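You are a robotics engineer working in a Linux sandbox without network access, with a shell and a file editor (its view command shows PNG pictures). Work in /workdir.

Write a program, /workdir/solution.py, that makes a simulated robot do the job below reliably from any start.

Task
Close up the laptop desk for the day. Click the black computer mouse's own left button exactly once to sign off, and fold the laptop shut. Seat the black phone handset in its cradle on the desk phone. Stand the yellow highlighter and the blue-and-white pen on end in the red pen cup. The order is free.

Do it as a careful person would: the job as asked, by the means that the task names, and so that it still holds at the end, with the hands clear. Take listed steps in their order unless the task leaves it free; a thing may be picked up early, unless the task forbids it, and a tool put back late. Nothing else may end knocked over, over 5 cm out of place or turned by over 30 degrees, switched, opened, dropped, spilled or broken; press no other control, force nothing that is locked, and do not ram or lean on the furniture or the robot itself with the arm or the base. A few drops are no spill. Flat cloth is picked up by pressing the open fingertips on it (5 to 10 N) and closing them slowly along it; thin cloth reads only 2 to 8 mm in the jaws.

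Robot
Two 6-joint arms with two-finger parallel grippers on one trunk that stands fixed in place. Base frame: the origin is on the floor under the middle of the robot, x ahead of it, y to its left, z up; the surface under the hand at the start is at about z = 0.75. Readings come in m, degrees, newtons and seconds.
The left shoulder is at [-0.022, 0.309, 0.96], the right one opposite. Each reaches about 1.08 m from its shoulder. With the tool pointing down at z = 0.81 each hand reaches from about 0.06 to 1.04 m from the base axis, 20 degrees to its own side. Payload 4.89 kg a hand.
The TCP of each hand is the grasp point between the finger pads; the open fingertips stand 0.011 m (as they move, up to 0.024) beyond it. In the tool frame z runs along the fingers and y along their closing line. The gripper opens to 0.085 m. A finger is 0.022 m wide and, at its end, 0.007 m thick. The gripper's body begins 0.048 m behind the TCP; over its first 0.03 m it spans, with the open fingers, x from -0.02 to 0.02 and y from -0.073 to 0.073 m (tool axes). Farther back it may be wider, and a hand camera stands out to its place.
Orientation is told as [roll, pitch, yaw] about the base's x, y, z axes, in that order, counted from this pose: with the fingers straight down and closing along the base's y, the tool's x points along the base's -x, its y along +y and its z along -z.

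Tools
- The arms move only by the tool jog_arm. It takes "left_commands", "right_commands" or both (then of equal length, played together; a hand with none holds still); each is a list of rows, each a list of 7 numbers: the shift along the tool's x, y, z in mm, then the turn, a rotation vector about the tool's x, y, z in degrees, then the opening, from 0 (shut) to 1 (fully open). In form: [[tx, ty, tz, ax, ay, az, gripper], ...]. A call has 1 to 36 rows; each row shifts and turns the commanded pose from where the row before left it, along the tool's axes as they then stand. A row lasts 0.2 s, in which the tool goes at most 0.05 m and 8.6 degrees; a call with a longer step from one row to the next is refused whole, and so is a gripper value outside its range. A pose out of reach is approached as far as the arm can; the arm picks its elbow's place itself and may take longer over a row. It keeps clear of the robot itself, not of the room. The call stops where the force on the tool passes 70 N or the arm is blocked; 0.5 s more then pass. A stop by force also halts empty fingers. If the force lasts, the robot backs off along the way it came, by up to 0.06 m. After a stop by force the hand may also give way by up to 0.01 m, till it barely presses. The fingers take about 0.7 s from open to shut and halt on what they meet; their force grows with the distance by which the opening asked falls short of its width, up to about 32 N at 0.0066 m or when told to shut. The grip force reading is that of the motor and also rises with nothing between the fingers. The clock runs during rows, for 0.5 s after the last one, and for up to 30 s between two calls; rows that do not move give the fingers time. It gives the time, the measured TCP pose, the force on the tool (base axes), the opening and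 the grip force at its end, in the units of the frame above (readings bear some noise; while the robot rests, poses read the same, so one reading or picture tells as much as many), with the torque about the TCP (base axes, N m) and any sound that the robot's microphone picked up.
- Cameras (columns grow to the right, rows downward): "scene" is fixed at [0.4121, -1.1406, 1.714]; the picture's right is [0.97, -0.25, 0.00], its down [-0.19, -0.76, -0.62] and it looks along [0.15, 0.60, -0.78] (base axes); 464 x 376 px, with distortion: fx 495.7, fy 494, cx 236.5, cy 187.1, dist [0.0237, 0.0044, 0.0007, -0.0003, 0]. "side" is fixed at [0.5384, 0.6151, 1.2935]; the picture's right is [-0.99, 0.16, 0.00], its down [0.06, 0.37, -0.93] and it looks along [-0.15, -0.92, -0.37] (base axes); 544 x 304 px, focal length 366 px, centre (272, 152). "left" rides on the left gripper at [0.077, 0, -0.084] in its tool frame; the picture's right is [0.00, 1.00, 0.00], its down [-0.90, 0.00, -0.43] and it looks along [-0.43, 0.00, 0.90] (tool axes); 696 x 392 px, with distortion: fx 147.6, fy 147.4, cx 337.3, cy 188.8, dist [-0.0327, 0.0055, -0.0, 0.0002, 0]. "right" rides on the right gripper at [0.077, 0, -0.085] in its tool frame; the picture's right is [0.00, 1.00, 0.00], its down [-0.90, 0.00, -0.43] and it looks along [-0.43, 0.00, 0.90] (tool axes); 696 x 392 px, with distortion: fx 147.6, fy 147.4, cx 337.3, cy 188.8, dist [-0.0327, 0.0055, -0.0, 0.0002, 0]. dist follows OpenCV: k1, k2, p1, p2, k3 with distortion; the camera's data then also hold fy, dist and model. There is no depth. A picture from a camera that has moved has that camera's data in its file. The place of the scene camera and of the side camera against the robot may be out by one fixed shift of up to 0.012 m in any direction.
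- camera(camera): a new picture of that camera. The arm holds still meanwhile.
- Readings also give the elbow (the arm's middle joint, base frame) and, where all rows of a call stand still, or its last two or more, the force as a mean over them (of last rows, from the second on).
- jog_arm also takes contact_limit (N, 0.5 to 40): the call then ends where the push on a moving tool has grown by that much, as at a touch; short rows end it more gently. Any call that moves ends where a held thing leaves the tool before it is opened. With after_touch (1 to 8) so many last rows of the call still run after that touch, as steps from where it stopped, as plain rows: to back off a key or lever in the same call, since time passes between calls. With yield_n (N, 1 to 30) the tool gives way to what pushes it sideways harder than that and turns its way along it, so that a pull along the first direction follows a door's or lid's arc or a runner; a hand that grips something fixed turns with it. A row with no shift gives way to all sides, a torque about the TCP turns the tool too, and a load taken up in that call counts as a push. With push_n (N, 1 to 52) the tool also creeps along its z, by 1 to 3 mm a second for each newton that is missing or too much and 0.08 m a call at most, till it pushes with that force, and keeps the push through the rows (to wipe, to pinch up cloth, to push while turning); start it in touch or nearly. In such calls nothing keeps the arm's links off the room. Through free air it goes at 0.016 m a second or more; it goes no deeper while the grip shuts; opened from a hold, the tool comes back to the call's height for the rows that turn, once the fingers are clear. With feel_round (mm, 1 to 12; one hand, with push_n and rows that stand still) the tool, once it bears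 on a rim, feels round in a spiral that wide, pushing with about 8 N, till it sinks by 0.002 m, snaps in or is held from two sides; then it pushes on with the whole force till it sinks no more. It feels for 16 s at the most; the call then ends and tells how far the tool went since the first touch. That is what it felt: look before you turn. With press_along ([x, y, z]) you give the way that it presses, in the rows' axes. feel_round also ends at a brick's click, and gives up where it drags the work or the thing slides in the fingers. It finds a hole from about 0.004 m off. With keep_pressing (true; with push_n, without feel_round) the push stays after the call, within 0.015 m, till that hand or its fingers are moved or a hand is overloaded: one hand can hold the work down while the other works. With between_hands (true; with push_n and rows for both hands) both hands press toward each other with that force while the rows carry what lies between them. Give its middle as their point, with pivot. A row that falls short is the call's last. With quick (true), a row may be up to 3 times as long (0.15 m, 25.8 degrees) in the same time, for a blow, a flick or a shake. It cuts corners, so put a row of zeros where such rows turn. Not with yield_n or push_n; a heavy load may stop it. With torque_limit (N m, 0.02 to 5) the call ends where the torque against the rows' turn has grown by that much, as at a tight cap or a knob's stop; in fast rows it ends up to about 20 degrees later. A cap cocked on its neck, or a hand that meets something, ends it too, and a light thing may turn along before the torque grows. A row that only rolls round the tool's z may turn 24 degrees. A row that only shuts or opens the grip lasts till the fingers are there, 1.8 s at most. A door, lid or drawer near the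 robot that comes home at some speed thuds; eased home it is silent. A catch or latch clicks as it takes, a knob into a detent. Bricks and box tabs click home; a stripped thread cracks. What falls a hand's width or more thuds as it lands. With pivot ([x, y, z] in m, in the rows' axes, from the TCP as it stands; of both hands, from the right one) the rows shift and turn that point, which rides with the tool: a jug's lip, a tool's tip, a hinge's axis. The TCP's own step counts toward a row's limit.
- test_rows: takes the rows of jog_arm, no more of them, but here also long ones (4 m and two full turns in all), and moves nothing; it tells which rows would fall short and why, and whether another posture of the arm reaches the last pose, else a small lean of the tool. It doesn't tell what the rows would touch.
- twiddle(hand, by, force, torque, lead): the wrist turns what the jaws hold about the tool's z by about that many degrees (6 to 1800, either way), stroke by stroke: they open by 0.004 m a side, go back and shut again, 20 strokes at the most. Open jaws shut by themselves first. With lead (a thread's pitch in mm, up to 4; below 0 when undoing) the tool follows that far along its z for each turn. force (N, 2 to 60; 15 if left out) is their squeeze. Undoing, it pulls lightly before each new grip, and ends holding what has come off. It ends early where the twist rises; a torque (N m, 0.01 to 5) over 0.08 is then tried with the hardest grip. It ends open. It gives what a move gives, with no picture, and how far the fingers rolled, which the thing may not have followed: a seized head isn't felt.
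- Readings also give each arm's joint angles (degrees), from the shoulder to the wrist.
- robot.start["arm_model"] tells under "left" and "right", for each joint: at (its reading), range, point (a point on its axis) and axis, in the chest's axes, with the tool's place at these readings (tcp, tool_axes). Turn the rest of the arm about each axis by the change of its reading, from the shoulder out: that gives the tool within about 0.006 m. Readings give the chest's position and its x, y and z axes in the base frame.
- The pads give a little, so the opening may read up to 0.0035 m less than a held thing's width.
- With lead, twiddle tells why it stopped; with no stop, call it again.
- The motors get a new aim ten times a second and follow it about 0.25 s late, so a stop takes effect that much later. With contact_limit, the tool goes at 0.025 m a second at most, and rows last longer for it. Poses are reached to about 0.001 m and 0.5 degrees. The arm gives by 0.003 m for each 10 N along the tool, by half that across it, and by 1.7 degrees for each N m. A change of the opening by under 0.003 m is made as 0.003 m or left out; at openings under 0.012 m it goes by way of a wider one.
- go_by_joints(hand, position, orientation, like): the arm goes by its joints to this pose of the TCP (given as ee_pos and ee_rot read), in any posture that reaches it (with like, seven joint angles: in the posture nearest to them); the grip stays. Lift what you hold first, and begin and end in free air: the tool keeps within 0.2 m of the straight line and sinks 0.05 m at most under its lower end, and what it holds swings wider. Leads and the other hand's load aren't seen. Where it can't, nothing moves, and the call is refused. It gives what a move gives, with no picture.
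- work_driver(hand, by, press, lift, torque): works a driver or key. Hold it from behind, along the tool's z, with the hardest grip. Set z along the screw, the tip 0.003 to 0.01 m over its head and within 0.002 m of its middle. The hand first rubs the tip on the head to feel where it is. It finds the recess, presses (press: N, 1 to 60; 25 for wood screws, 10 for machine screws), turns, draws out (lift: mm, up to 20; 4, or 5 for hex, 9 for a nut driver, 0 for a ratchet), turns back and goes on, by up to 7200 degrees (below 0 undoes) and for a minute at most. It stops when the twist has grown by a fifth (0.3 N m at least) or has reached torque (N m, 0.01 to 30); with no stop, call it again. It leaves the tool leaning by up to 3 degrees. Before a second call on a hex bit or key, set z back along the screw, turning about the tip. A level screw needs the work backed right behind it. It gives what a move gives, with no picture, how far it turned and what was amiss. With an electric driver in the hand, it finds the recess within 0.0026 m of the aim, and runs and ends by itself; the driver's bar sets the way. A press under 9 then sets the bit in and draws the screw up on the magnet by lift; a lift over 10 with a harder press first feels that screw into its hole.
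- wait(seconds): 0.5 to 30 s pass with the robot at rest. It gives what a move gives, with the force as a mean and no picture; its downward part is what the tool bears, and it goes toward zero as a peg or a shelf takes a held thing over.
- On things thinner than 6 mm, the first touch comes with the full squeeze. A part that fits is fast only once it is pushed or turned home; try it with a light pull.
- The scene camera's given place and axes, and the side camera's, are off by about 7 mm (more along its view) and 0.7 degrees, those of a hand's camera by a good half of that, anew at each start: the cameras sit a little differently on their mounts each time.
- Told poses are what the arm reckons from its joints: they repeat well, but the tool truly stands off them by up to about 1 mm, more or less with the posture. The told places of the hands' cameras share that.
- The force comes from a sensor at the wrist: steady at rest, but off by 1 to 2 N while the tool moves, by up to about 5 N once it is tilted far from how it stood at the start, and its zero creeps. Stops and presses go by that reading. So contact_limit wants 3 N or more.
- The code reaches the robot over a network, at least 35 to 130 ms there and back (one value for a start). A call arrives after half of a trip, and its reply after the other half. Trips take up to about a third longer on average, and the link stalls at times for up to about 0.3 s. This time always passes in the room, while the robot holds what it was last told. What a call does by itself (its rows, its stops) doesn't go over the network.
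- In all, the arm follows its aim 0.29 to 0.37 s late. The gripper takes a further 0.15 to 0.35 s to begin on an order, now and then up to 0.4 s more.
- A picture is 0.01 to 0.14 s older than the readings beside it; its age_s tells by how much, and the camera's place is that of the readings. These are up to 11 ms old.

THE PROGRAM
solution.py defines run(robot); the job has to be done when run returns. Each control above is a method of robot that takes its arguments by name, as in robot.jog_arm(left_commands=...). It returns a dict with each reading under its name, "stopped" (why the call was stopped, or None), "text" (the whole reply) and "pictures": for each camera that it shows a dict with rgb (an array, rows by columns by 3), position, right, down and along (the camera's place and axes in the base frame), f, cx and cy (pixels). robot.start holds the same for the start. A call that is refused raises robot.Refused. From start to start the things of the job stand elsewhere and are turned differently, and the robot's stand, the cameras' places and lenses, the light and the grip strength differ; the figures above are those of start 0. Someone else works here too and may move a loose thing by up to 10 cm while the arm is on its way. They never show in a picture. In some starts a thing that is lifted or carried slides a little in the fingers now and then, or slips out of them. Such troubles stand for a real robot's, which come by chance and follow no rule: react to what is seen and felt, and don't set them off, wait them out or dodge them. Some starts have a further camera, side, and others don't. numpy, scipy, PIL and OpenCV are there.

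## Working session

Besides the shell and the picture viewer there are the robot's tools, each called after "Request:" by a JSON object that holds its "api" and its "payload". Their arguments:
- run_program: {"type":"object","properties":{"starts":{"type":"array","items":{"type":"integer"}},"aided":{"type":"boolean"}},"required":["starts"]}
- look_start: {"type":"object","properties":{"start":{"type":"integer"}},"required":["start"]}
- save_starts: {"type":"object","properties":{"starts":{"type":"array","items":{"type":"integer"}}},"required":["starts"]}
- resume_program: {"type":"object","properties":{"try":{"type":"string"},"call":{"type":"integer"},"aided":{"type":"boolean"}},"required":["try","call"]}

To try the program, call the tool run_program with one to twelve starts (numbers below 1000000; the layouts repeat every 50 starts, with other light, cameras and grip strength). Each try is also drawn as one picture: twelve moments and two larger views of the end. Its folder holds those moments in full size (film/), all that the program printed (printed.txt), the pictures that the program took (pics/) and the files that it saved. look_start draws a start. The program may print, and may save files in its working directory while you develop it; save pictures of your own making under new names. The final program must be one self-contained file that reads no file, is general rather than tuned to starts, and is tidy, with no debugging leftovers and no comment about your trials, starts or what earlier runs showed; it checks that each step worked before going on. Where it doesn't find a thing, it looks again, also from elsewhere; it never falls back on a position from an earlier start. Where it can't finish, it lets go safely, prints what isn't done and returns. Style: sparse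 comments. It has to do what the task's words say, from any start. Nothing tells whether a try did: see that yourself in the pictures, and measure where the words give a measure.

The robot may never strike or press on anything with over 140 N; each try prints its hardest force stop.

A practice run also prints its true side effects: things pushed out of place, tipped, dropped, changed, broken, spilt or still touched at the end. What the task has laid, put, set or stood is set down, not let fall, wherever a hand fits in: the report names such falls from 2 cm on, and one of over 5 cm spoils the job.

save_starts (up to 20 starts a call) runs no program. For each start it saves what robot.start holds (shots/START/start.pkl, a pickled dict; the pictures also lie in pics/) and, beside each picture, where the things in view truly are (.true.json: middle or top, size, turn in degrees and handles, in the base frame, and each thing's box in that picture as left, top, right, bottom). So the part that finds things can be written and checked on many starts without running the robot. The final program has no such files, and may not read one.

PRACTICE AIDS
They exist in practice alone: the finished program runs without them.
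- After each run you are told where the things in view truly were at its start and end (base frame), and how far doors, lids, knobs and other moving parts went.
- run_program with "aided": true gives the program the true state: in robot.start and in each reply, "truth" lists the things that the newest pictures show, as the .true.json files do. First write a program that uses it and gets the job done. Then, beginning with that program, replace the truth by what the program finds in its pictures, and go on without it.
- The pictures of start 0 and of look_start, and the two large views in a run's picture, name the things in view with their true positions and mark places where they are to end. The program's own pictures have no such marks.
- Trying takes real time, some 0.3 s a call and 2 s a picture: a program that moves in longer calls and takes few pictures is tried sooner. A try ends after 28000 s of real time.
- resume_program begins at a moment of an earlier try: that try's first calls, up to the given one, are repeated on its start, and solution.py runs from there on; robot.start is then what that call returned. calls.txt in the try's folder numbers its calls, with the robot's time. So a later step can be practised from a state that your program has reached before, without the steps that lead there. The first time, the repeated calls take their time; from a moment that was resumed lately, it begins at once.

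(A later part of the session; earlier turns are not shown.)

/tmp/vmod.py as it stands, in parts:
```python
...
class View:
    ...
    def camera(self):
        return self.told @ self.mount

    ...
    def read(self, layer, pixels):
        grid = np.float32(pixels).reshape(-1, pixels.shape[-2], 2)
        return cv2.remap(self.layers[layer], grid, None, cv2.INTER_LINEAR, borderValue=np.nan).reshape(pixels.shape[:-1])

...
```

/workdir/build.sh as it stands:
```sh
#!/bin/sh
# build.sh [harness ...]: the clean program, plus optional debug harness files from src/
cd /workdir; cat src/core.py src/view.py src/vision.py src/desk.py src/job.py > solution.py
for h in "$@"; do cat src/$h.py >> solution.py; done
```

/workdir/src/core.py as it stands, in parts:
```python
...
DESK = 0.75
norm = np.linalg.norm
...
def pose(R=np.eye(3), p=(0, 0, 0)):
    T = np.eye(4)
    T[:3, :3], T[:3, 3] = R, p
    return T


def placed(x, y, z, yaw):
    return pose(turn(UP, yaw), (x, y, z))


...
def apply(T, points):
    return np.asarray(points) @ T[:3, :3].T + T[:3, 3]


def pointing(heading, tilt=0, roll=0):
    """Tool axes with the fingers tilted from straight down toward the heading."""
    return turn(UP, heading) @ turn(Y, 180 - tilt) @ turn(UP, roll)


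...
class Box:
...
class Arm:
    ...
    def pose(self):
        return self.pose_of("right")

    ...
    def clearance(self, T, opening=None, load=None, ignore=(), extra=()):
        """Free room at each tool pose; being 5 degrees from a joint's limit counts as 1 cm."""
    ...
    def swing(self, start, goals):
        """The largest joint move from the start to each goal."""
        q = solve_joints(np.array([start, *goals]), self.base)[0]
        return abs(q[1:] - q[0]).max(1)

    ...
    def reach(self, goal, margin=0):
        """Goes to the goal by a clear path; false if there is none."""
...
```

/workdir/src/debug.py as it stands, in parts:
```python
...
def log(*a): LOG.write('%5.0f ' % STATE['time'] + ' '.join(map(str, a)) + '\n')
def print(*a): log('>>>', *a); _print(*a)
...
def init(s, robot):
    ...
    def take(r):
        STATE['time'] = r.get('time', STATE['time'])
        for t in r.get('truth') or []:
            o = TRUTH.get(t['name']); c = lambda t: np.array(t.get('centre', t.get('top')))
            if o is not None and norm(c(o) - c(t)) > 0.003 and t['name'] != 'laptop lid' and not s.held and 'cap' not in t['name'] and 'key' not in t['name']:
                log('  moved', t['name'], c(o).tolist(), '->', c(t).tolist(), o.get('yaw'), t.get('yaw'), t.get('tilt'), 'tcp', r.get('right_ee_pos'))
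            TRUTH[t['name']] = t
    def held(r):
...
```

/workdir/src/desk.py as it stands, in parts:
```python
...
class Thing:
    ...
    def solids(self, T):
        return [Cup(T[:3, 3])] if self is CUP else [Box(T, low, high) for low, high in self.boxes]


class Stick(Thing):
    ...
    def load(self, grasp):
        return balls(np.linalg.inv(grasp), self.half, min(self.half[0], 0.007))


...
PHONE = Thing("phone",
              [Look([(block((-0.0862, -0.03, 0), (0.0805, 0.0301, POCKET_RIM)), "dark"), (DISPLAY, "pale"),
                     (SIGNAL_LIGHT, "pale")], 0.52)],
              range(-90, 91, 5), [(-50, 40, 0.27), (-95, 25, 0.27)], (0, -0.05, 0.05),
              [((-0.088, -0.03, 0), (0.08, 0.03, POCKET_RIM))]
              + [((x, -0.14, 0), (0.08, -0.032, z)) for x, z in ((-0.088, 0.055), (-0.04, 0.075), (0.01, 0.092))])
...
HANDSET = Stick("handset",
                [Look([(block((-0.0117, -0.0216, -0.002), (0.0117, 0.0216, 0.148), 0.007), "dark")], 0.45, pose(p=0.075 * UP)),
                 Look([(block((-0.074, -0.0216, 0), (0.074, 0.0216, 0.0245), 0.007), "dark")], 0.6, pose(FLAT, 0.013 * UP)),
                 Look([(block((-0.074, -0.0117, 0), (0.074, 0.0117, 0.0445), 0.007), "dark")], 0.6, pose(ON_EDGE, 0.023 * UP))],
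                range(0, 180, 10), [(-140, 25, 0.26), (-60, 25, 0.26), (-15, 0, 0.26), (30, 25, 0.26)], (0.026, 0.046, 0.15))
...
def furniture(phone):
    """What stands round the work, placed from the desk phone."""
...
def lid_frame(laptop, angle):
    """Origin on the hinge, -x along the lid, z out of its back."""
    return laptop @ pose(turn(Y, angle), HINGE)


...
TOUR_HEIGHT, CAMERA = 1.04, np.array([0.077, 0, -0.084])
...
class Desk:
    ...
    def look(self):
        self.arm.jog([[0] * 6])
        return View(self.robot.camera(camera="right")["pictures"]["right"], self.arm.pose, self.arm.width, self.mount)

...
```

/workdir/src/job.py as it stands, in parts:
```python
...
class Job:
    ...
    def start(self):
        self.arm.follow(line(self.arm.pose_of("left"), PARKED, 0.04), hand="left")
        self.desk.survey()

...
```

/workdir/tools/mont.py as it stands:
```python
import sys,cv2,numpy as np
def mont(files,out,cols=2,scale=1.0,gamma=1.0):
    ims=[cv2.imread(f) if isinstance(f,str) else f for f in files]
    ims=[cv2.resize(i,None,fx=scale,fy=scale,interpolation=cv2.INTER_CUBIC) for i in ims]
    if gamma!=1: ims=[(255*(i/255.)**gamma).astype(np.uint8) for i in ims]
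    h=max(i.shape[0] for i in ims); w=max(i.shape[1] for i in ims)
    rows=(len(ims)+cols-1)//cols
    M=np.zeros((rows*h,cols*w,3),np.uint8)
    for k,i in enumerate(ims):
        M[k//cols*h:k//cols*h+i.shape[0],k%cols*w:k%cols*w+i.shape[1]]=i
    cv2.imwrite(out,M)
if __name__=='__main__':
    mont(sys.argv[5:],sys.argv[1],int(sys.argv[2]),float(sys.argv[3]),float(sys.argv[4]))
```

View /workdir/v/a.png

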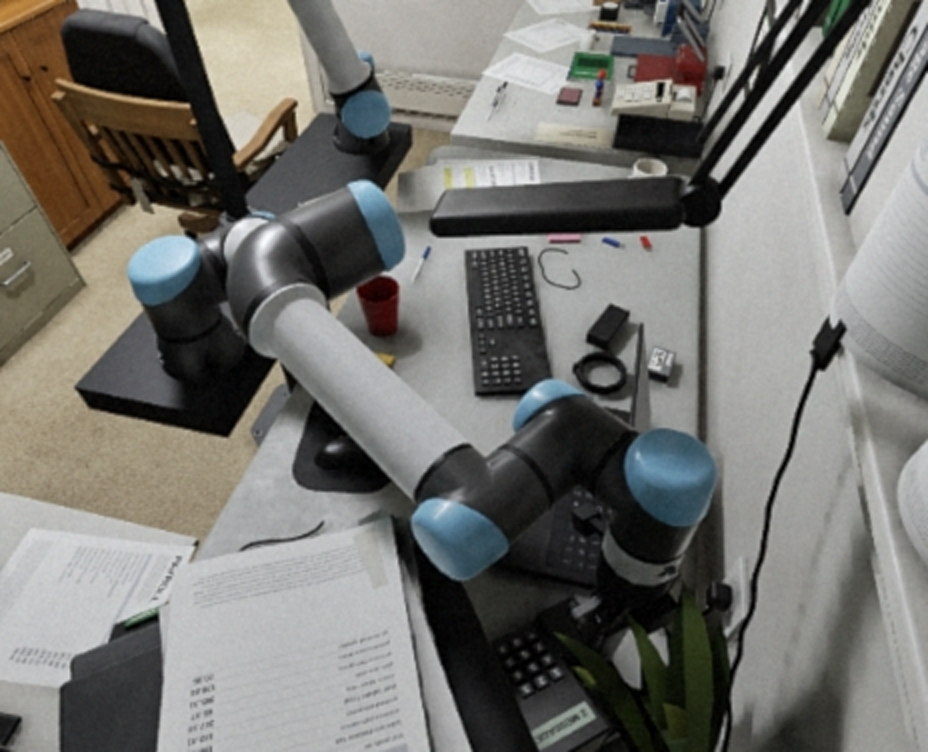

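View /workdir/v/b.png

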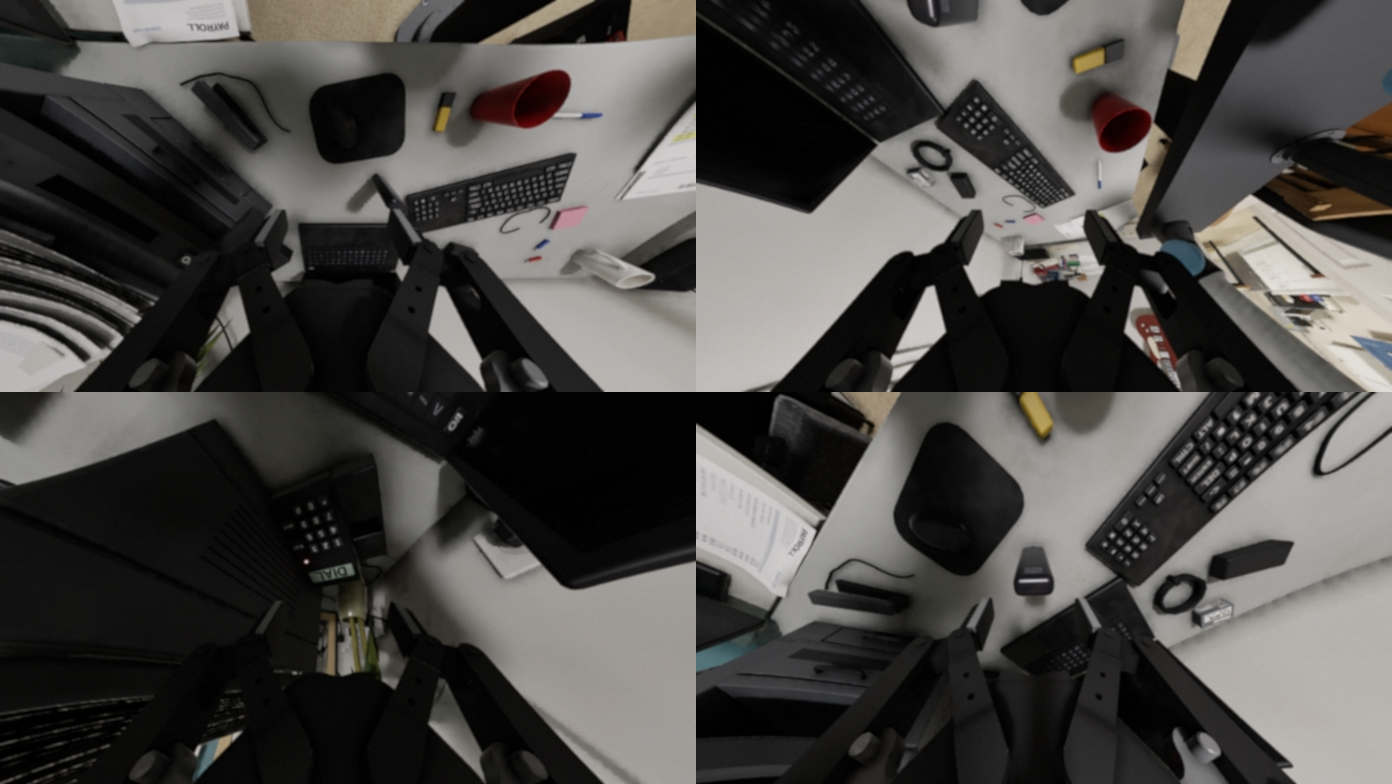

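```bash
cd /workdir; python - <<'E'
import json,glob,pickle
seen={}
for f in sorted(glob.glob('shots/*/pics/*.true.json')+glob.glob('shots/*/*.true.json')):
    d=json.load(open(f)); L=d if isinstance(d,list) else d.get('things') or d.get('truth') or list(d.values())[0]
    for t in L:
        if 'bamboo' in t['name']: print(f,{k:v for k,v in t.items() if k!='box'}); break
for f in sorted(glob.glob('runs/01*/*.pkl'))[::15]:
    t=pickle.load(open(f,'rb'))['truth'].get('lucky bamboo')
    if t: print(f,t)
E
```

```text
runs/010_start0/106_cup_in_cup_pen.pkl {'name': 'lucky bamboo', 'centre': [0.878, -1.042, 0.957], 'size': [0.16, 0.328, 0.407], 'yaw': 179.0, 'tilt': 8, 'foot_top_z': [0.731, 1.182]}
runs/010_start0/17_mouse.pkl {'name': 'lucky bamboo', 'centre': [0.878, -1.042, 0.957], 'size': [0.16, 0.328, 0.407], 'yaw': 179.0, 'tilt': 8, 'foot_top_z': [0.731, 1.182]}
runs/010_start0/32_laptop.pkl {'name': 'lucky bamboo', 'centre': [0.878, -1.042, 0.957], 'size': [0.16, 0.328, 0.407], 'yaw': 179.0, 'tilt': 8, 'foot_top_z': [0.731, 1.182]}
runs/010_start0/47_laptop.pkl {'name': 'lucky bamboo', 'centre': [0.878, -1.042, 0.957], 'size': [0.16, 0.328, 0.407], 'yaw': 179.0, 'tilt': 8, 'foot_top_z': [0.731, 1.182]}
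runs/010_start0/62_tour_laptop.pkl {'name': 'lucky bamboo', 'centre': [0.878, -1.042, 0.957], 'size': [0.16, 0.328, 0.407], 'yaw': 179.0, 'tilt': 8, 'foot_top_z': [0.731, 1.182]}
runs/010_start0/77_tour_laptop.pkl {'name': 'lucky bamboo', 'centre': [0.878, -1.042, 0.957], 'size': [0.16, 0.328, 0.407], 'yaw': 179.0, 'tilt': 8, 'foot_top_z': [0.731, 1.182]}
runs/010_start0/92_tour_laptop.pkl {'name': 'lucky bamboo', 'centre': [0.878, -1.042, 0.957], 'size': [0.16, 0.328, 0.407], 'yaw': 179.0, 'tilt': 8, 'foot_top_z': [0.731, 1.182]}
runs/010_start4/23_handset.pkl {'name': 'lucky bamboo', 'centre': [0.879, -0.991, 0.957], 'size': [0.16, 0.328, 0.407], 'yaw': 179.0, 'tilt': 8, 'foot_top_z': [0.731, 1.182]}
runs/010_start4/38_handset.pkl {'name': 'lucky bamboo', 'centre': [0.869, -1.008, 0.956], 'size': [0.16, 0.328, 0.407], 'yaw': -166.0, 'tilt': 7, 'foot_top_z': [0.731, 1.181]}
runs/010_start4/53_phone.pkl {'name': 'lucky bamboo', 'centre': [0.877, -1.008, 0.956], 'size': [0.16, 0.328, 0.407], 'yaw': -169.0, 'tilt': 9, 'foot_top_z': [0.729, 1.183]}
runs/010_start4/68_laptop.pkl {'name': 'lucky bamboo', 'centre': [0.877, -1.008, 0.956], 'size': [0.16, 0.328, 0.407], 'yaw': -169.0, 'tilt': 9, 'foot_top_z': [0.729, 1.183]}
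runs/010_start4/83_glimpse.pkl {'name': 'lucky bamboo', 'centre': [0.877, -1.008, 0.956], 'size': [0.16, 0.328, 0.407], 'yaw': -169.0, 'tilt': 9, 'foot_top_z': [0.729, 1.183]}
runs/010_start6/103_laptop.pkl {'name': 'lucky bamboo', 'centre': [0.879, -1.041, 0.957], 'size': [0.16, 0.328, 0.407], 'yaw': 179.0, 'tilt': 8, 'foot_top_z': [0.731, 1.182]}
runs/010_start6/117_cup_in_cup_pen.pkl {'name': 'lucky bamboo', 'centre': [0.879, -1.041, 0.957], 'size': [0.16, 0.328, 0.407], 'yaw': 179.0, 'tilt': 8, 'foot_top_z': [0.731, 1.182]}
runs/010_start6/24_laptop.pkl {'name': 'lucky bamboo', 'centre': [0.879, -1.041, 0.957], 'size': [0.16, 0.328, 0.407], 'yaw': 179.0, 'tilt': 8, 'foot_top_z': [0.731, 1.182]}
runs/010_start6/39_laptop.pkl {'name': 'lucky bamboo', 'centre': [0.879, -1.041, 0.957], 'size': [0.16, 0.328, 0.407], 'yaw': 179.0, 'tilt': 8, 'foot_top_z': [0.731, 1.182]}
runs/010_start6/54_laptop.pkl {'name': 'lucky bamboo', 'centre': [0.879, -1.041, 0.957], 'size': [0.16, 0.328, 0.407], 'yaw': 179.0, 'tilt': 8, 'foot_top_z': [0.731, 1.182]}
runs/010_start6/69_laptop.pkl {'name': 'lucky bamboo', 'centre': [0.879, -1.041, 0.957], 'size': [0.16, 0.328, 0.407], 'yaw': 179.0, 'tilt': 8, 'foot_top_z': [0.731, 1.182]}
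runs/010_start6/84_laptop.pkl {'name': 'lucky bamboo', 'centre': [0.879, -1.041, 0.957], 'size': [0.16, 0.328, 0.407], 'yaw': 179.0, 'tilt': 8, 'foot_top_z': [0.731, 1.182]}
runs/010_start6/99_laptop.pkl {'name': 'lucky bamboo', 'centre': [0.879, -1.041, 0.957], 'size': [0.16, 0.328, 0.407], 'yaw': 179.0, 'tilt': 8, 'foot_top_z': [0.731, 1.182]}
runs/011_start16/22_confirm_laptop.pkl {'name': 'lucky bamboo', 'centre': [0.879, -0.991, 0.957], 'size': [0.16, 0.328, 0.407], 'yaw': 179.0, 'tilt': 8, 'foot_top_z': [0.731, 1.182]}
runs/011_start16/37_cup_in_cup_pen.pkl {'name': 'lucky bamboo', 'centre': [0.879, -0.991, 0.957], 'size': [0.16, 0.328, 0.407], 'yaw': 179.0, 'tilt': 8, 'foot_top_z': [0.731, 1.182]}
runs/011_start4/108_tour_cup_in_cup_pen.pkl {'name': 'lucky bamboo', 'centre': [0.879, -0.991, 0.957], 'size': [0.16, 0.328, 0.407], 'yaw': 179.0, 'tilt': 8, 'foot_top_z': [0.731, 1.182]}
runs/011_start4/12_tour_handset.pkl {'name': 'lucky bamboo', 'centre': [0.879, -0.991, 0.957], 'size': [0.16, 0.328, 0.407], 'yaw': 179.0, 'tilt': 8, 'foot_top_z': [0.731, 1.182]}
runs/011_start4/27_laptop.pkl {'name': 'lucky bamboo', 'centre': [0.879, -0.991, 0.957], 'size': [0.16, 0.328, 0.407], 'yaw': 179.0, 'tilt': 8, 'foot_top_z': [0.731, 1.182]}
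runs/011_start4/42_tour_cup_in_cup_highlighter.pkl {'name': 'lucky bamboo', 'centre': [0.879, -0.991, 0.957], 'size': [0.16, 0.328, 0.407], 'yaw': 179.0, 'tilt': 8, 'foot_top_z': [0.731, 1.182]}
runs/011_start4/57_tour_cup_in_cup_highlighter.pkl {'name': 'lucky bamboo', 'centre': [0.879, -0.991, 0.957], 'size': [0.16, 0.328, 0.407], 'yaw': 179.0, 'tilt': 8, 'foot_top_z': [0.731, 1.182]}
runs/011_start4/72_tour_cup_in_cup_highlighter.pkl {'name': 'lucky bamboo', 'centre': [0.879, -0.991, 0.957], 'size': [0.16, 0.328, 0.407], 'yaw': 179.0, 'tilt': 8, 'foot_top_z': [0.731, 1.182]}
runs/011_start4/87_tour_cup_in_cup_pen.pkl {'name': 'lucky bamboo', 'centre': [0.879, -0.991, 0.957], 'size': [0.16, 0.328, 0.407], 'yaw': 179.0, 'tilt': 8, 'foot_top_z': [0.731, 1.182]}
```

```bash
cd /workdir; python - <<'E'
import json,glob,pickle
T={}
for f in sorted(glob.glob('runs/010_start0/*.pkl'))[:60]+sorted(glob.glob('runs/010_start6/*.pkl'))[:60]:
    for k,t in pickle.load(open(f,'rb'))['truth'].items(): T.setdefault(k,t)
for k,t in T.items():
    if 'key' in k and 'board' not in k: continue
    print(k,{a:b for a,b in t.items() if a not in('name','box','boxes')})
E
```

```text
phone handset {'centre': [0.585, -0.681, 0.825], 'size': [0.046, 0.026, 0.15], 'yaw': -25.0, 'tilt': 0, 'foot_top_z': [0.75, 0.9]}
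phone cradle {'top': [0.839, -0.854, 0.762], 'size': [0.052, 0.032], 'yaw': -140.0}
laptop lid {'centre': [0.866, -0.56, 0.879], 'handles': [[0.839, -0.575, 0.983]], 'moves': 'turns', 'axis': [0.0, 1.0, 0.0], 'pivot': [0.893, -0.575, 0.774], 'now': 75.0, 'shut_open': [0.0, 125.0]}
highlighter {'centre': [0.363, -0.369, 0.758], 'size': [0.016, 0.024, 0.073], 'yaw': 178.0, 'tilt': 90, 'foot_top_z': [0.75, 0.766]}
pen cup {'centre': [0.282, -0.17, 0.803], 'size': [0.086, 0.084, 0.105], 'yaw': 121.0, 'tilt': 0, 'foot_top_z': [0.75, 0.855]}
pen {'centre': [0.36, -0.06, 0.755], 'size': [0.01, 0.009, 0.14], 'yaw': 180.0, 'tilt': 90, 'foot_top_z': [0.75, 0.759]}
task lamp head {'centre': [0.712, -0.675, 1.356], 'handles': [[0.687, -0.675, 1.351]], 'moves': 'turns', 'axis': [0.0, 1.0, 0.0], 'pivot': [0.821, -0.675, 1.38], 'now': -0.0, 'shut_open': [-30.0, 40.0]}
computer mouse {'centre': [0.39, -0.6, 0.771], 'size': [0.061, 0.106, 0.037], 'yaw': -60.0, 'tilt': 0, 'foot_top_z': [0.753, 0.79]}
keyboard alt key {'centre': [0.486, -0.044, 0.767], 'handles': [[0.486, -0.044, 0.771]], 'moves': 'slides', 'axis': [0.04, 0.01, -1.0], 'now': -0.0, 'shut_open': [0.0, 0.003]}
keyboard z key {'centre': [0.505, -0.037, 0.768], 'handles': [[0.505, -0.037, 0.772]], 'moves': 'slides', 'axis': [0.04, 0.01, -1.0], 'now': -0.0, 'shut_open': [0.0, 0.003]}
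keyboard x key {'centre': [0.511, -0.055, 0.768], 'handles': [[0.511, -0.055, 0.772]], 'moves': 'slides', 'axis': [0.04, 0.01, -1.0], 'now': -0.0, 'shut_open': [0.0, 0.003]}
keyboard ctrl key {'centre': [0.476, -0.012, 0.767], 'handles': [[0.476, -0.012, 0.771]], 'moves': 'slides', 'axis': [0.04, 0.01, -1.0], 'now': -0.0, 'shut_open': [0.0, 0.003]}
keyboard c key {'centre': [0.517, -0.073, 0.768], 'handles': [[0.516, -0.073, 0.772]], 'moves': 'slides', 'axis': [0.04, 0.01, -1.0], 'now': -0.0, 'shut_open': [0.0, 0.003]}
mouse mat {'centre': [0.385, -0.56, 0.751], 'size': [0.22, 0.18, 0.003], 'yaw': -80.0, 'tilt': 0, 'foot_top_z': [0.75, 0.753]}
keyboard pad plus key {'centre': [0.59, -0.384, 0.767], 'handles': [[0.59, -0.384, 0.771]], 'moves': 'slides', 'axis': [0.04, 0.01, -1.0], 'now': -0.0, 'shut_open': [0.0, 0.003]}
keyboard pad point key {'centre': [0.585, -0.366, 0.767], 'handles': [[0.584, -0.366, 0.771]], 'moves': 'slides', 'axis': [0.04, 0.01, -1.0], 'now': -0.0, 'shut_open': [0.0, 0.003]}
keyboard pad minus key {'centre': [0.61, -0.378, 0.768], 'handles': [[0.61, -0.378, 0.772]], 'moves': 'slides', 'axis': [0.04, 0.01, -1.0], 'now': -0.0, 'shut_open': [0.0, 0.003]}
keyboard pad three key {'centre': [0.604, -0.36, 0.768], 'handles': [[0.604, -0.36, 0.772]], 'moves': 'slides', 'axis': [0.04, 0.01, -1.0], 'now': -0.0, 'shut_open': [0.0, 0.003]}
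highlighter cap {'centre': [0.333, -0.368, 0.758], 'size': [0.016, 0.024, 0.029], 'yaw': 178.0, 'tilt': 90, 'foot_top_z': [0.75, 0.766]}
keyboard pad star key {'centre': [0.629, -0.372, 0.769], 'handles': [[0.629, -0.372, 0.773]], 'moves': 'slides', 'axis': [0.04, 0.01, -1.0], 'now': -0.0, 'shut_open': [0.0, 0.003]}
keyboard pad six key {'centre': [0.624, -0.354, 0.769], 'handles': [[0.624, -0.354, 0.773]], 'moves': 'slides', 'axis': [0.04, 0.01, -1.0], 'now': -0.0, 'shut_open': [0.0, 0.003]}
keyboard pad zero key {'centre': [0.576, -0.339, 0.767], 'handles': [[0.576, -0.339, 0.771]], 'moves': 'slides', 'axis': [0.04, 0.01, -1.0], 'now': -0.0, 'shut_open': [0.0, 0.003]}
keyboard pad two key {'centre': [0.599, -0.342, 0.768], 'handles': [[0.599, -0.342, 0.772]], 'moves': 'slides', 'axis': [0.04, 0.01, -1.0], 'now': -0.0, 'shut_open': [0.0, 0.003]}
keyboard pad slash key {'centre': [0.649, -0.366, 0.77], 'handles': [[0.649, -0.366, 0.774]], 'moves': 'slides', 'axis': [0.04, 0.01, -1.0], 'now': -0.0, 'shut_open': [0.0, 0.003]}
keyboard right ctrl key {'centre': [0.543, -0.23, 0.767], 'handles': [[0.543, -0.23, 0.771]], 'moves': 'slides', 'axis': [0.04, 0.01, -1.0], 'now': -0.0, 'shut_open': [0.0, 0.003]}
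keyboard left key {'centre': [0.554, -0.267, 0.767], 'handles': [[0.554, -0.267, 0.771]], 'moves': 'slides', 'axis': [0.04, 0.01, -1.0], 'now': -0.0, 'shut_open': [0.0, 0.003]}
keyboard down key {'centre': [0.56, -0.285, 0.767], 'handles': [[0.56, -0.285, 0.771]], 'moves': 'slides', 'axis': [0.04, 0.01, -1.0], 'now': -0.0, 'shut_open': [0.0, 0.003]}
keyboard right alt key {'centre': [0.533, -0.198, 0.767], 'handles': [[0.533, -0.198, 0.771]], 'moves': 'slides', 'axis': [0.04, 0.01, -1.0], 'now': -0.0, 'shut_open': [0.0, 0.003]}
keyboard right key {'centre': [0.565, -0.303, 0.767], 'handles': [[0.565, -0.303, 0.771]], 'moves': 'slides', 'axis': [0.04, 0.01, -1.0], 'now': -0.0, 'shut_open': [0.0, 0.003]}
keyboard right shift key {'centre': [0.563, -0.226, 0.768], 'handles': [[0.563, -0.226, 0.772]], 'moves': 'slides', 'axis': [0.04, 0.01, -1.0], 'now': -0.0, 'shut_open': [0.0, 0.003]}
keyboard up key {'centre': [0.579, -0.279, 0.768], 'handles': [[0.579, -0.279, 0.772]], 'moves': 'slides', 'axis': [0.04, 0.01, -1.0], 'now': -0.0, 'shut_open': [0.0, 0.003]}
keyboard slash key {'centre': [0.555, -0.2, 0.768], 'handles': [[0.555, -0.2, 0.772]], 'moves': 'slides', 'axis': [0.04, 0.01, -1.0], 'now': -0.0, 'shut_open': [0.0, 0.003]}
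keyboard point key {'centre': [0.55, -0.182, 0.768], 'handles': [[0.55, -0.182, 0.772]], 'moves': 'slides', 'axis': [0.04, 0.01, -1.0], 'now': -0.0, 'shut_open': [0.0, 0.003]}
keyboard space key {'centre': [0.51, -0.121, 0.767], 'handles': [[0.51, -0.121, 0.771]], 'moves': 'slides', 'axis': [0.04, 0.01, -1.0], 'now': -0.0, 'shut_open': [0.0, 0.003]}
keyboard b key {'centre': [0.528, -0.109, 0.768], 'handles': [[0.527, -0.109, 0.772]], 'moves': 'slides', 'axis': [0.04, 0.01, -1.0], 'now': -0.0, 'shut_open': [0.0, 0.003]}
keyboard v key {'centre': [0.522, -0.091, 0.768], 'handles': [[0.522, -0.091, 0.772]], 'moves': 'slides', 'axis': [0.04, 0.01, -1.0], 'now': -0.0, 'shut_open': [0.0, 0.003]}
keyboard n key {'centre': [0.533, -0.128, 0.768], 'handles': [[0.533, -0.128, 0.772]], 'moves': 'slides', 'axis': [0.04, 0.01, -1.0], 'now': -0.0, 'shut_open': [0.0, 0.003]}
keyboard m key {'centre': [0.539, -0.146, 0.768], 'handles': [[0.539, -0.146, 0.772]], 'moves': 'slides', 'axis': [0.04, 0.01, -1.0], 'now': -0.0, 'shut_open': [0.0, 0.003]}
keyboard g key {'centre': [0.545, -0.096, 0.769], 'handles': [[0.545, -0.096, 0.773]], 'moves': 'slides', 'axis': [0.04, 0.01, -1.0], 'now': -0.0, 'shut_open': [0.0, 0.003]}
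keyboard pad one key {'centre': [0.593, -0.324, 0.768], 'handles': [[0.593, -0.324, 0.772]], 'moves': 'slides', 'axis': [0.04, 0.01, -1.0], 'now': -0.0, 'shut_open': [0.0, 0.003]}
lucky bamboo {'centre': [0.878, -1.042, 0.957], 'size': [0.16, 0.328, 0.407], 'yaw': 179.0, 'tilt': 8, 'foot_top_z': [0.731, 1.182]}
copier toner door {'centre': [0.457, -0.918, 0.848], 'handles': [[0.446, -0.903, 0.868]], 'moves': 'turns', 'axis': [-0.78, -0.62, 0.0], 'pivot': [0.457, -0.917, 0.813], 'now': 0.0, 'shut_open': [0.0, 90.0]}
laptop {'centre': [0.785, -0.56, 0.759], 'size': [0.35, 0.22, 0.018], 'yaw': -90.0, 'tilt': 0, 'foot_top_z': [0.75, 0.768]}
desk phone {'centre': [0.795, -0.885, 0.798], 'size': [0.17, 0.17, 0.097], 'yaw': -140.0, 'tilt': 0, 'foot_top_z': [0.75, 0.847]}
desk stapler arm {'centre': [0.368, -0.84, 0.791], 'handles': [[0.323, -0.872, 0.807]], 'moves': 'turns', 'axis': [0.57, -0.82, 0.0], 'pivot': [0.425, -0.8, 0.784], 'now': -0.0, 'shut_open': [0.0, 8.0]}
desk stapler {'centre': [0.372, -0.837, 0.767], 'size': [0.036, 0.15, 0.034], 'yaw': -55.0, 'tilt': 0, 'foot_top_z': [0.75, 0.784]}
charging lead {'centre': [0.322, -0.826, 0.752], 'corners': [[0.303, -0.953, 0.752], [0.403, -0.725, 0.752], [0.403, -0.725, 0.752], [0.303, -0.953, 0.752]], 'top_z': 0.752}
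keyboard pad nine key {'centre': [0.643, -0.348, 0.77], 'handles': [[0.643, -0.348, 0.774]], 'moves': 'slides', 'axis': [0.04, 0.01, -1.0], 'now': -0.0, 'shut_open': [0.0, 0.003]}
keyboard pad eight key {'centre': [0.638, -0.33, 0.77], 'handles': [[0.638, -0.33, 0.774]], 'moves': 'slides', 'axis': [0.04, 0.01, -1.0], 'now': -0.0, 'shut_open': [0.0, 0.003]}
laptop plug {'centre': [0.996, -0.75, 0.86], 'size': [0.028, 0.032, 0.047], 'yaw': -90.0, 'tilt': 90, 'foot_top_z': [0.844, 0.876]}
laptop cord {'centre': [0.955, -0.737, 0.777], 'corners': [[0.98, -0.752, 0.794], [0.987, -0.749, 0.821], [0.895, -0.715, 0.759], [0.895, -0.715, 0.759]], 'top_z': 0.834}
tied cable coil {'centre': [0.8, -0.3, 0.762], 'size': [0.11, 0.11, 0.024], 'yaw': 180.0, 'tilt': 0, 'foot_top_z': [0.75, 0.774]}
curled plan {'centre': [0.989, -0.676, 1.37], 'corners': [[1.004, -0.739, 1.465], [1.036, -0.754, 1.449], [1.011, -0.589, 1.275], [0.981, -0.611, 1.465]], 'top_z': 1.465, 'own_corners': [[1.011, -0.589, 1.275], [1.038, -0.752, 1.275], [1.036, -0.754, 1.465], [1.006, -0.586, 1.465]], 'lies_open': 0.06}
keyboard enter key {'centre': [0.582, -0.216, 0.769], 'handles': [[0.581, -0.216, 0.773]], 'moves': 'slides', 'axis': [0.04, 0.01, -1.0], 'now': -0.0, 'shut_open': [0.0, 0.003]}
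wad of bills {'centre': [0.572, -1.029, 1.052], 'size': [0.216, 0.279, 0.056], 'yaw': -149.0, 'tilt': 0, 'foot_top_z': [1.024, 1.08]}
laser copier lid {'centre': [0.567, -1.055, 1.014], 'handles': [[0.474, -0.938, 1.016]], 'moves': 'turns', 'axis': [0.78, 0.62, 0.0], 'pivot': [0.659, -1.17, 1.012], 'now': -0.0, 'shut_open': [0.0, 75.0]}
toner cartridge {'centre': [0.501, -0.972, 0.837], 'size': [0.28, 0.087, 0.05], 'yaw': -141.0, 'tilt': 0, 'foot_top_z': [0.812, 0.862]}
laser copier {'centre': [0.557, -1.042, 0.875], 'size': [0.385, 0.368, 0.251], 'yaw': -141.0, 'tilt': 0, 'foot_top_z': [0.75, 1.001]}
laser copier paper tray {'centre': [0.553, -1.038, 0.77], 'handles': [[0.451, -0.909, 0.781]], 'moves': 'slides', 'axis': [-0.62, 0.78, 0.0], 'now': 0.0, 'shut_open': [0.0, 0.25]}
desk clock {'centre': [0.351, -1.275, 0.862], 'size': [0.22, 0.095, 0.224], 'yaw': 172.0, 'tilt': 0, 'foot_top_z': [0.75, 0.974]}
keyboard comma key {'centre': [0.544, -0.164, 0.768], 'handles': [[0.544, -0.164, 0.772]], 'moves': 'slides', 'axis': [0.04, 0.01, -1.0], 'now': -0.0, 'shut_open': [0.0, 0.003]}
keyboard shift key {'centre': [0.497, -0.008, 0.768], 'handles': [[0.496, -0.008, 0.772]], 'moves': 'slides', 'axis': [0.04, 0.01, -1.0], 'now': -0.0, 'shut_open': [0.0, 0.003]}
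keyboard a key {'centre': [0.523, -0.023, 0.769], 'handles': [[0.523, -0.024, 0.773]], 'moves': 'slides', 'axis': [0.04, 0.01, -1.0], 'now': -0.0, 'shut_open': [0.0, 0.003]}
keyboard caps key {'centre': [0.515, 0.002, 0.769], 'handles': [[0.515, 0.002, 0.773]], 'moves': 'slides', 'axis': [0.04, 0.01, -1.0], 'now': -0.0, 'shut_open': [0.0, 0.003]}
keyboard s key {'centre': [0.528, -0.042, 0.769], 'handles': [[0.528, -0.042, 0.773]], 'moves': 'slides', 'axis': [0.04, 0.01, -1.0], 'now': -0.0, 'shut_open': [0.0, 0.003]}
keyboard pad four key {'centre': [0.613, -0.318, 0.769], 'handles': [[0.613, -0.318, 0.773]], 'moves': 'slides', 'axis': [0.04, 0.01, -1.0], 'now': -0.0, 'shut_open': [0.0, 0.003]}
keyboard pad seven key {'centre': [0.632, -0.312, 0.77], 'handles': [[0.632, -0.312, 0.774]], 'moves': 'slides', 'axis': [0.04, 0.01, -1.0], 'now': -0.0, 'shut_open': [0.0, 0.003]}
```

```bash
cd /workdir; python - <<'E'
import re
s=open('src/debug.py').read()
s=s.replace("if o is not None and norm(c(o) - c(t)) > 0.003 and t['name'] != 'laptop lid' and not s.held and 'cap' not in t['name'] and 'key' not in t['name']:",
 "mine = s.held and t['name'].endswith(s.held.name)\n            if o is not None and norm(c(o) - c(t)) > 0.0025 and t['name'] != 'laptop lid' and not mine and 'cap' not in t['name'] and ' key' not in t['name']:")
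open('src/debug.py','w').write(s)
E
cat > src/probe.py <<'E'


def run(robot):
    job = Job(robot); job.start(); arm, desk = job.arm, job.desk
    arm.obstacles['leaves'] = [Box(pose(), (.78, -1.2, .75), (.98, -.86, 1.2))]
    for x, y, z, h, t, r in ((.70, -.72, 1.10, -60, 60, 180), (.70, -.75, 1.0, -50, 70, 180), (.72, -.76, 1.12, -30, 45, 180), (.66, -.74, 1.15, -10, 60, 180),
                             (.80, -.78, 1.08, -60, 50, 180), (.86, -.78, 1.06, -45, 45, 180), (.72, -.80, 1.14, -10, 50, 180),
                             (.70, -.72, 1.10, -50, 70, 0), (.80, -.78, 1.05, -40, 60, 0), (.72, -.76, 1.08, -10, 60, 0)):
        if arm.reach(pose(pointing(h, t, r), (x, y, z)), 0.02): desk.look(); log('look', STATE['n'], x, y, z, h, t, r)
    robot.camera(camera='scene') if False else None
E
./build.sh debug probe
```

```text
(no output)
```

Request:
{"api": "run_program", "payload": {"starts": [0], "aided": true}}

```text
start 0: the program ran to its end; ended at 47 s after 28 calls; force stops 0; side effects: none; picture: runs/013_start0/film.png
truly, at the start (base frame, m): computer mouse left key middle [0.407, -0.578, 0.784], slid to -0.0 (shut 0.0, open 0.002); phone handset middle [0.585, -0.681, 0.825], turned -25.0 degrees; phone cradle top [0.839, -0.854, 0.762], turned -140.0 degrees; laptop lid middle [0.866, -0.56, 0.879], turned to 75.0 degrees (shut 0.0, open 125.0); highlighter middle [0.363, -0.369, 0.758], turned 178.0 degrees; pen cup middle [0.282, -0.17, 0.803], turned 121.0 degrees; pen middle [0.36, -0.06, 0.755], turned 180.0 degrees; laser copier power key middle [0.556, -0.825, 0.988], slid to -0.0 (shut 0.0, open 0.003); task lamp head middle [0.712, -0.675, 1.356], turned to -0.0 degrees (shut -30.0, open 40.0); computer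 mouse right key middle [0.418, -0.597, 0.784], slid to -0.0 (shut 0.0, open 0.002); computer mouse middle [0.39, -0.6, 0.771], turned -60.0 degrees; keyboard alt key middle [0.486, -0.044, 0.767], slid to -0.0 (shut 0.0, open 0.003); keyboard z key middle [0.505, -0.037, 0.768], slid to -0.0 (shut 0.0, open 0.003); keyboard x key middle [0.511, -0.055, 0.768], slid to -0.0 (shut 0.0, open 0.003); keyboard ctrl key middle [0.476, -0.012, 0.767], slid to -0.0 (shut 0.0, open 0.003); keyboard c key middle [0.517, -0.073, 0.768], slid to -0.0 (shut 0.0, open 0.003)
truly, at the end (base frame, m): computer mouse left key middle [0.407, -0.578, 0.784], slid to -0.0 (shut 0.0, open 0.002); phone handset middle [0.585, -0.681, 0.825], turned -25.0 degrees; phone cradle top [0.839, -0.854, 0.762], turned -140.0 degrees; laptop lid middle [0.866, -0.56, 0.879], turned to 75.0 degrees (shut 0.0, open 125.0); highlighter middle [0.363, -0.369, 0.758], turned 178.0 degrees; pen cup middle [0.282, -0.17, 0.803], turned 121.0 degrees; pen middle [0.36, -0.06, 0.755], turned 180.0 degrees; laser copier power key middle [0.556, -0.825, 0.988], slid to -0.0 (shut 0.0, open 0.003); lucky bamboo middle [0.878, -1.042, 0.957], turned 179.0 degrees; desk phone one key middle [0.798, -0.883, 0.814], slid to -0.0 (shut 0.0, open 0.003); desk phone four key middle [0.785, -0.867, 0.806], slid to -0.0 (shut 0.0, open 0.003); desk phone two key middle [0.781, -0.897, 0.814], slid to -0.0 (shut 0.0, open 0.003); laptop plug middle [0.996, -0.75, 0.86], turned -90.0 degrees; desk phone seven key middle [0.772, -0.852, 0.797], slid to -0.0 (shut 0.0, open 0.003); desk phone five key middle [0.768, -0.881, 0.806], slid to -0.0 (shut 0.0, open 0.003); desk phone eight key middle [0.755, -0.866, 0.797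], slid to -0.0 (shut 0.0, open 0.003)
truly, parts that move: computer mouse left key slides from 0 (shut) to 2 (open) mm: -0 at the start, -0 to -0 on the way, -0 at the end; laptop lid turns from 0 (shut) to 125 (open) degrees: 75 at the start, 75 to 75 on the way, 75 at the end; laser copier power key slides from 0 (shut) to 3 (open) mm: -0 at the start, -0 to -0 on the way, -0 at the end; task lamp head turns from -30 (shut) to 40 (open) degrees: -0 at the start, -0 to -0 on the way, -0 at the end; computer mouse right key slides from 0 (shut) to 2 (open) mm: -0 at the start, -0 to -0 on the way, -0 at the end; keyboard alt key slides from 0 (shut) to 3 (open) mm: -0 at the start, -0 to -0 on the way, -0 at the end; keyboard z key slides from 0 (shut) to 3 (open) mm: -0 at the start, -0 to -0 on the way, -0 at the end; keyboard x key slides from 0 (shut) to 3 (open) mm: -0 at the start, -0 to -0 on the way, -0 at the end
```

```bash
cd /workdir; grep look runs/013_start0/log.txt | grep -v see; F=$(ls runs/013_start0/pics/*_right.png | sort -t/ -k4 -n | tail -n +9); echo $F; python tools/mont.py v/a.png 2 1 0.6 $F
```

```text
   44 look 8 0.7 -0.72 1.1 -60 60 180
   47 look 9 0.8 -0.78 1.08 -60 50 180
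runs/013_start0/pics/030_right.png runs/013_start0/pics/033_right.png
```

View /workdir/v/a.png

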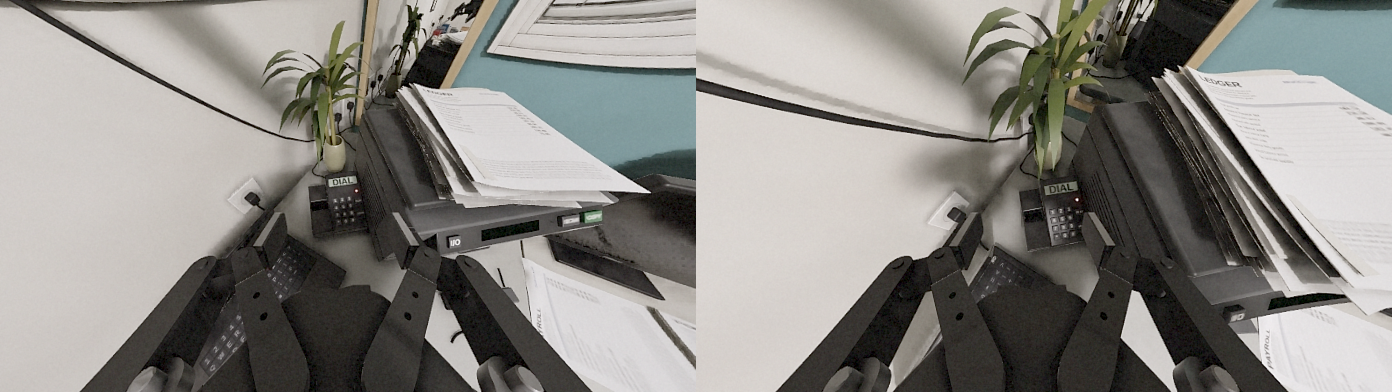

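```bash
cd /workdir; cat > src/probe.py <<'E'


def run(robot):
    job = Job(robot); arm, desk = job.arm, job.desk
    desk.mount = np.array(MOUNT)
    phone = placed(.839, -.854, DESK, -50)
    arm.obstacles.update(furniture=furniture(phone), phone=PHONE.solids(phone), handset=HANDSET.solids(placed(.585, -.681, .825, 65)),
                         lid=[Box(lid_frame(placed(.784, -.56, DESK, 0), 75), (-0.22, -0.175, -0.006), (0, 0.175, 0.006))])
    arm.obstacles['leaves'] = [Box(pose(), (.78, -1.2, .9), (.98, -.86, 1.2))]
    aim = np.array([.88, -.91, 1.05])
    for cam in ((.88, -.74, 1.12), (.74, -.84, 1.14), (.84, -.76, 1.22), (.84, -.76, 1.0), (.72, -.78, 1.04), (.70, -.70, 1.22), (.90, -.66, 1.10)):
        ways = [pose(R, cam - R @ CAMERA) for R in (pointing(h, t, r) for h in range(-120, 30, 10) for t in range(0, 111, 10) for r in range(0, 360, 30))]
        def seen(T):
            p = apply(np.linalg.inv(T), aim) - CAMERA
            x, y, z = p @ (0, 1, 0), p @ (-.9, 0, -.43), p @ (-.43, 0, .9)
            return z > 0 and abs(x / z) < 1.2 and -.8 < y / z < -.1
        ways = [T for T in ways if seen(T)]
        room = arm.clearance(ways); ways = [T for T, r in zip(ways, room) if r > .025]
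        for i in np.argsort(arm.swing(arm.pose, ways))[:6] if ways else []:
            if arm.reach(ways[i], 0.02): desk.look(); log('look', STATE['n'], cam); break
E
python - <<'E' >> src/probe.py
import pickle
print('MOUNT =',pickle.load(open('runs/013_start0/09_.pkl','rb'))['mount'].tolist())
E
./build.sh debug probe; tail -2 runs/013_start0/calls.txt
```

```text
27 47.2 s jog_arm
28 47.2 s camera
```

Request:
{"api": "resume_program", "payload": {"try": "013_start0", "call": 28}}

```text
start 0: the program ran to its end; ended at 70 s after 18 calls; force stops 0; side effects: none; picture: runs/014_start0/film.png
truly, at the start (base frame, m): computer mouse left key middle [0.407, -0.578, 0.784], slid to -0.0 (shut 0.0, open 0.002); phone handset middle [0.585, -0.681, 0.825], turned -25.0 degrees; phone cradle top [0.839, -0.854, 0.762], turned -140.0 degrees; laptop lid middle [0.866, -0.56, 0.879], turned to 75.0 degrees (shut 0.0, open 125.0); highlighter middle [0.363, -0.369, 0.758], turned 178.0 degrees; pen cup middle [0.282, -0.17, 0.803], turned 121.0 degrees; pen middle [0.36, -0.06, 0.755], turned 180.0 degrees; laser copier power key middle [0.556, -0.825, 0.988], slid to -0.0 (shut 0.0, open 0.003); task lamp head middle [0.712, -0.675, 1.356], turned to -0.0 degrees (shut -30.0, open 40.0); computer mouse right key middle [0.418, -0.597, 0.784], slid to -0.0 (shut 0.0, open 0.002); computer mouse middle [0.39, -0.6, 0.771], turned -60.0 degrees; keyboard alt key middle [0.486, -0.044, 0.767], slid to -0.0 (shut 0.0, open 0.003); keyboard z key middle [0.505, -0.037, 0.768], slid to -0.0 (shut 0.0, open 0.003); keyboard x key middle [0.511, -0.055, 0.768], slid to -0.0 (shut 0.0, open 0.003); keyboard ctrl key middle [0.476, -0.012, 0.767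], slid to -0.0 (shut 0.0, open 0.003); keyboard c key middle [0.517, -0.073, 0.768], slid to -0.0 (shut 0.0, open 0.003)
truly, at the end (base frame, m): computer mouse left key middle [0.407, -0.578, 0.784], slid to -0.0 (shut 0.0, open 0.002); phone handset middle [0.585, -0.681, 0.825], turned -25.0 degrees; phone cradle top [0.839, -0.854, 0.762], turned -140.0 degrees; laptop lid middle [0.866, -0.56, 0.879], turned to 75.0 degrees (shut 0.0, open 125.0); highlighter middle [0.363, -0.369, 0.758], turned 178.0 degrees; pen cup middle [0.282, -0.17, 0.803], turned 121.0 degrees; pen middle [0.36, -0.06, 0.755], turned 180.0 degrees; curled plan middle [0.989, -0.676, 1.37], its own corners [[1.011, -0.589, 1.275], [1.038, -0.752, 1.275], [1.036, -0.754, 1.465], [1.006, -0.586, 1.465]], 6% lying open; curled chart middle [1.01, -0.858, 1.35], its own corners [[1.053, -0.779, 1.275], [1.036, -0.945, 1.275], [1.034, -0.946, 1.425], [1.052, -0.778, 1.425]], 8% lying open; task lamp head middle [0.712, -0.675, 1.356], turned to -0.0 degrees (shut -30.0, open 40.0); laptop plug middle [0.996, -0.75, 0.86], turned -90.0 degrees; lucky bamboo middle [0.878, -1.042, 0.957], turned 179.0 degrees; task lamp cord middle [0.963, -1.005, 0.948]; desk phone one key middle [0.798, -0.883, 0.814], slid to -0.0 (shut 0.0, open 0.003); laser copier power key middle [0.556, -0.825, 0.988], slid to -0.0 (shut 0.0, open 0.003); desk phone four key middle [0.785, -0.867, 0.806], slid to -0.0 (shut 0.0, open 0.003)
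truly, parts that move: computer mouse left key slides from 0 (shut) to 2 (open) mm: -0 at the start, -0 to -0 on the way, -0 at the end; laptop lid turns from 0 (shut) to 125 (open) degrees: 75 at the start, 75 to 75 on the way, 75 at the end; laser copier power key slides from 0 (shut) to 3 (open) mm: -0 at the start, -0 to -0 on the way, -0 at the end; task lamp head turns from -30 (shut) to 40 (open) degrees: -0 at the start, -0 to -0 on the way, -0 at the end; computer mouse right key slides from 0 (shut) to 2 (open) mm: -0 at the start, -0 to -0 on the way, -0 at the end; keyboard alt key slides from 0 (shut) to 3 (open) mm: -0 at the start, -0 to -0 on the way, -0 at the end; keyboard z key slides from 0 (shut) to 3 (open) mm: -0 at the start, -0 to -0 on the way, -0 at the end; keyboard x key slides from 0 (shut) to 3 (open) mm: -0 at the start, -0 to -0 on the way, -0 at the end
```

```bash
cd /workdir; cat runs/014_start0/log.txt; F=$(ls runs/014_start0/pics/*_right.png | sort -t/ -k4 -n | tail -n 7); echo $F; python tools/mont.py v/a.png 2 1 0.7 $F
```

```text
   50 look 1 (0.88, -0.74, 1.12)
   54 look 2 (0.74, -0.84, 1.14)
   57 look 3 (0.84, -0.76, 1.22)
   61 look 4 (0.72, -0.78, 1.04)
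   65 look 5 (0.7, -0.7, 1.22)
   70 look 6 (0.9, -0.66, 1.1)
runs/014_start0/pics/034_right.png runs/014_start0/pics/038_right.png runs/014_start0/pics/041_right.png runs/014_start0/pics/045_right.png runs/014_start0/pics/049_right.png runs/014_start0/pics/052_right.png runs/014_start0/pics/056_right.png
```

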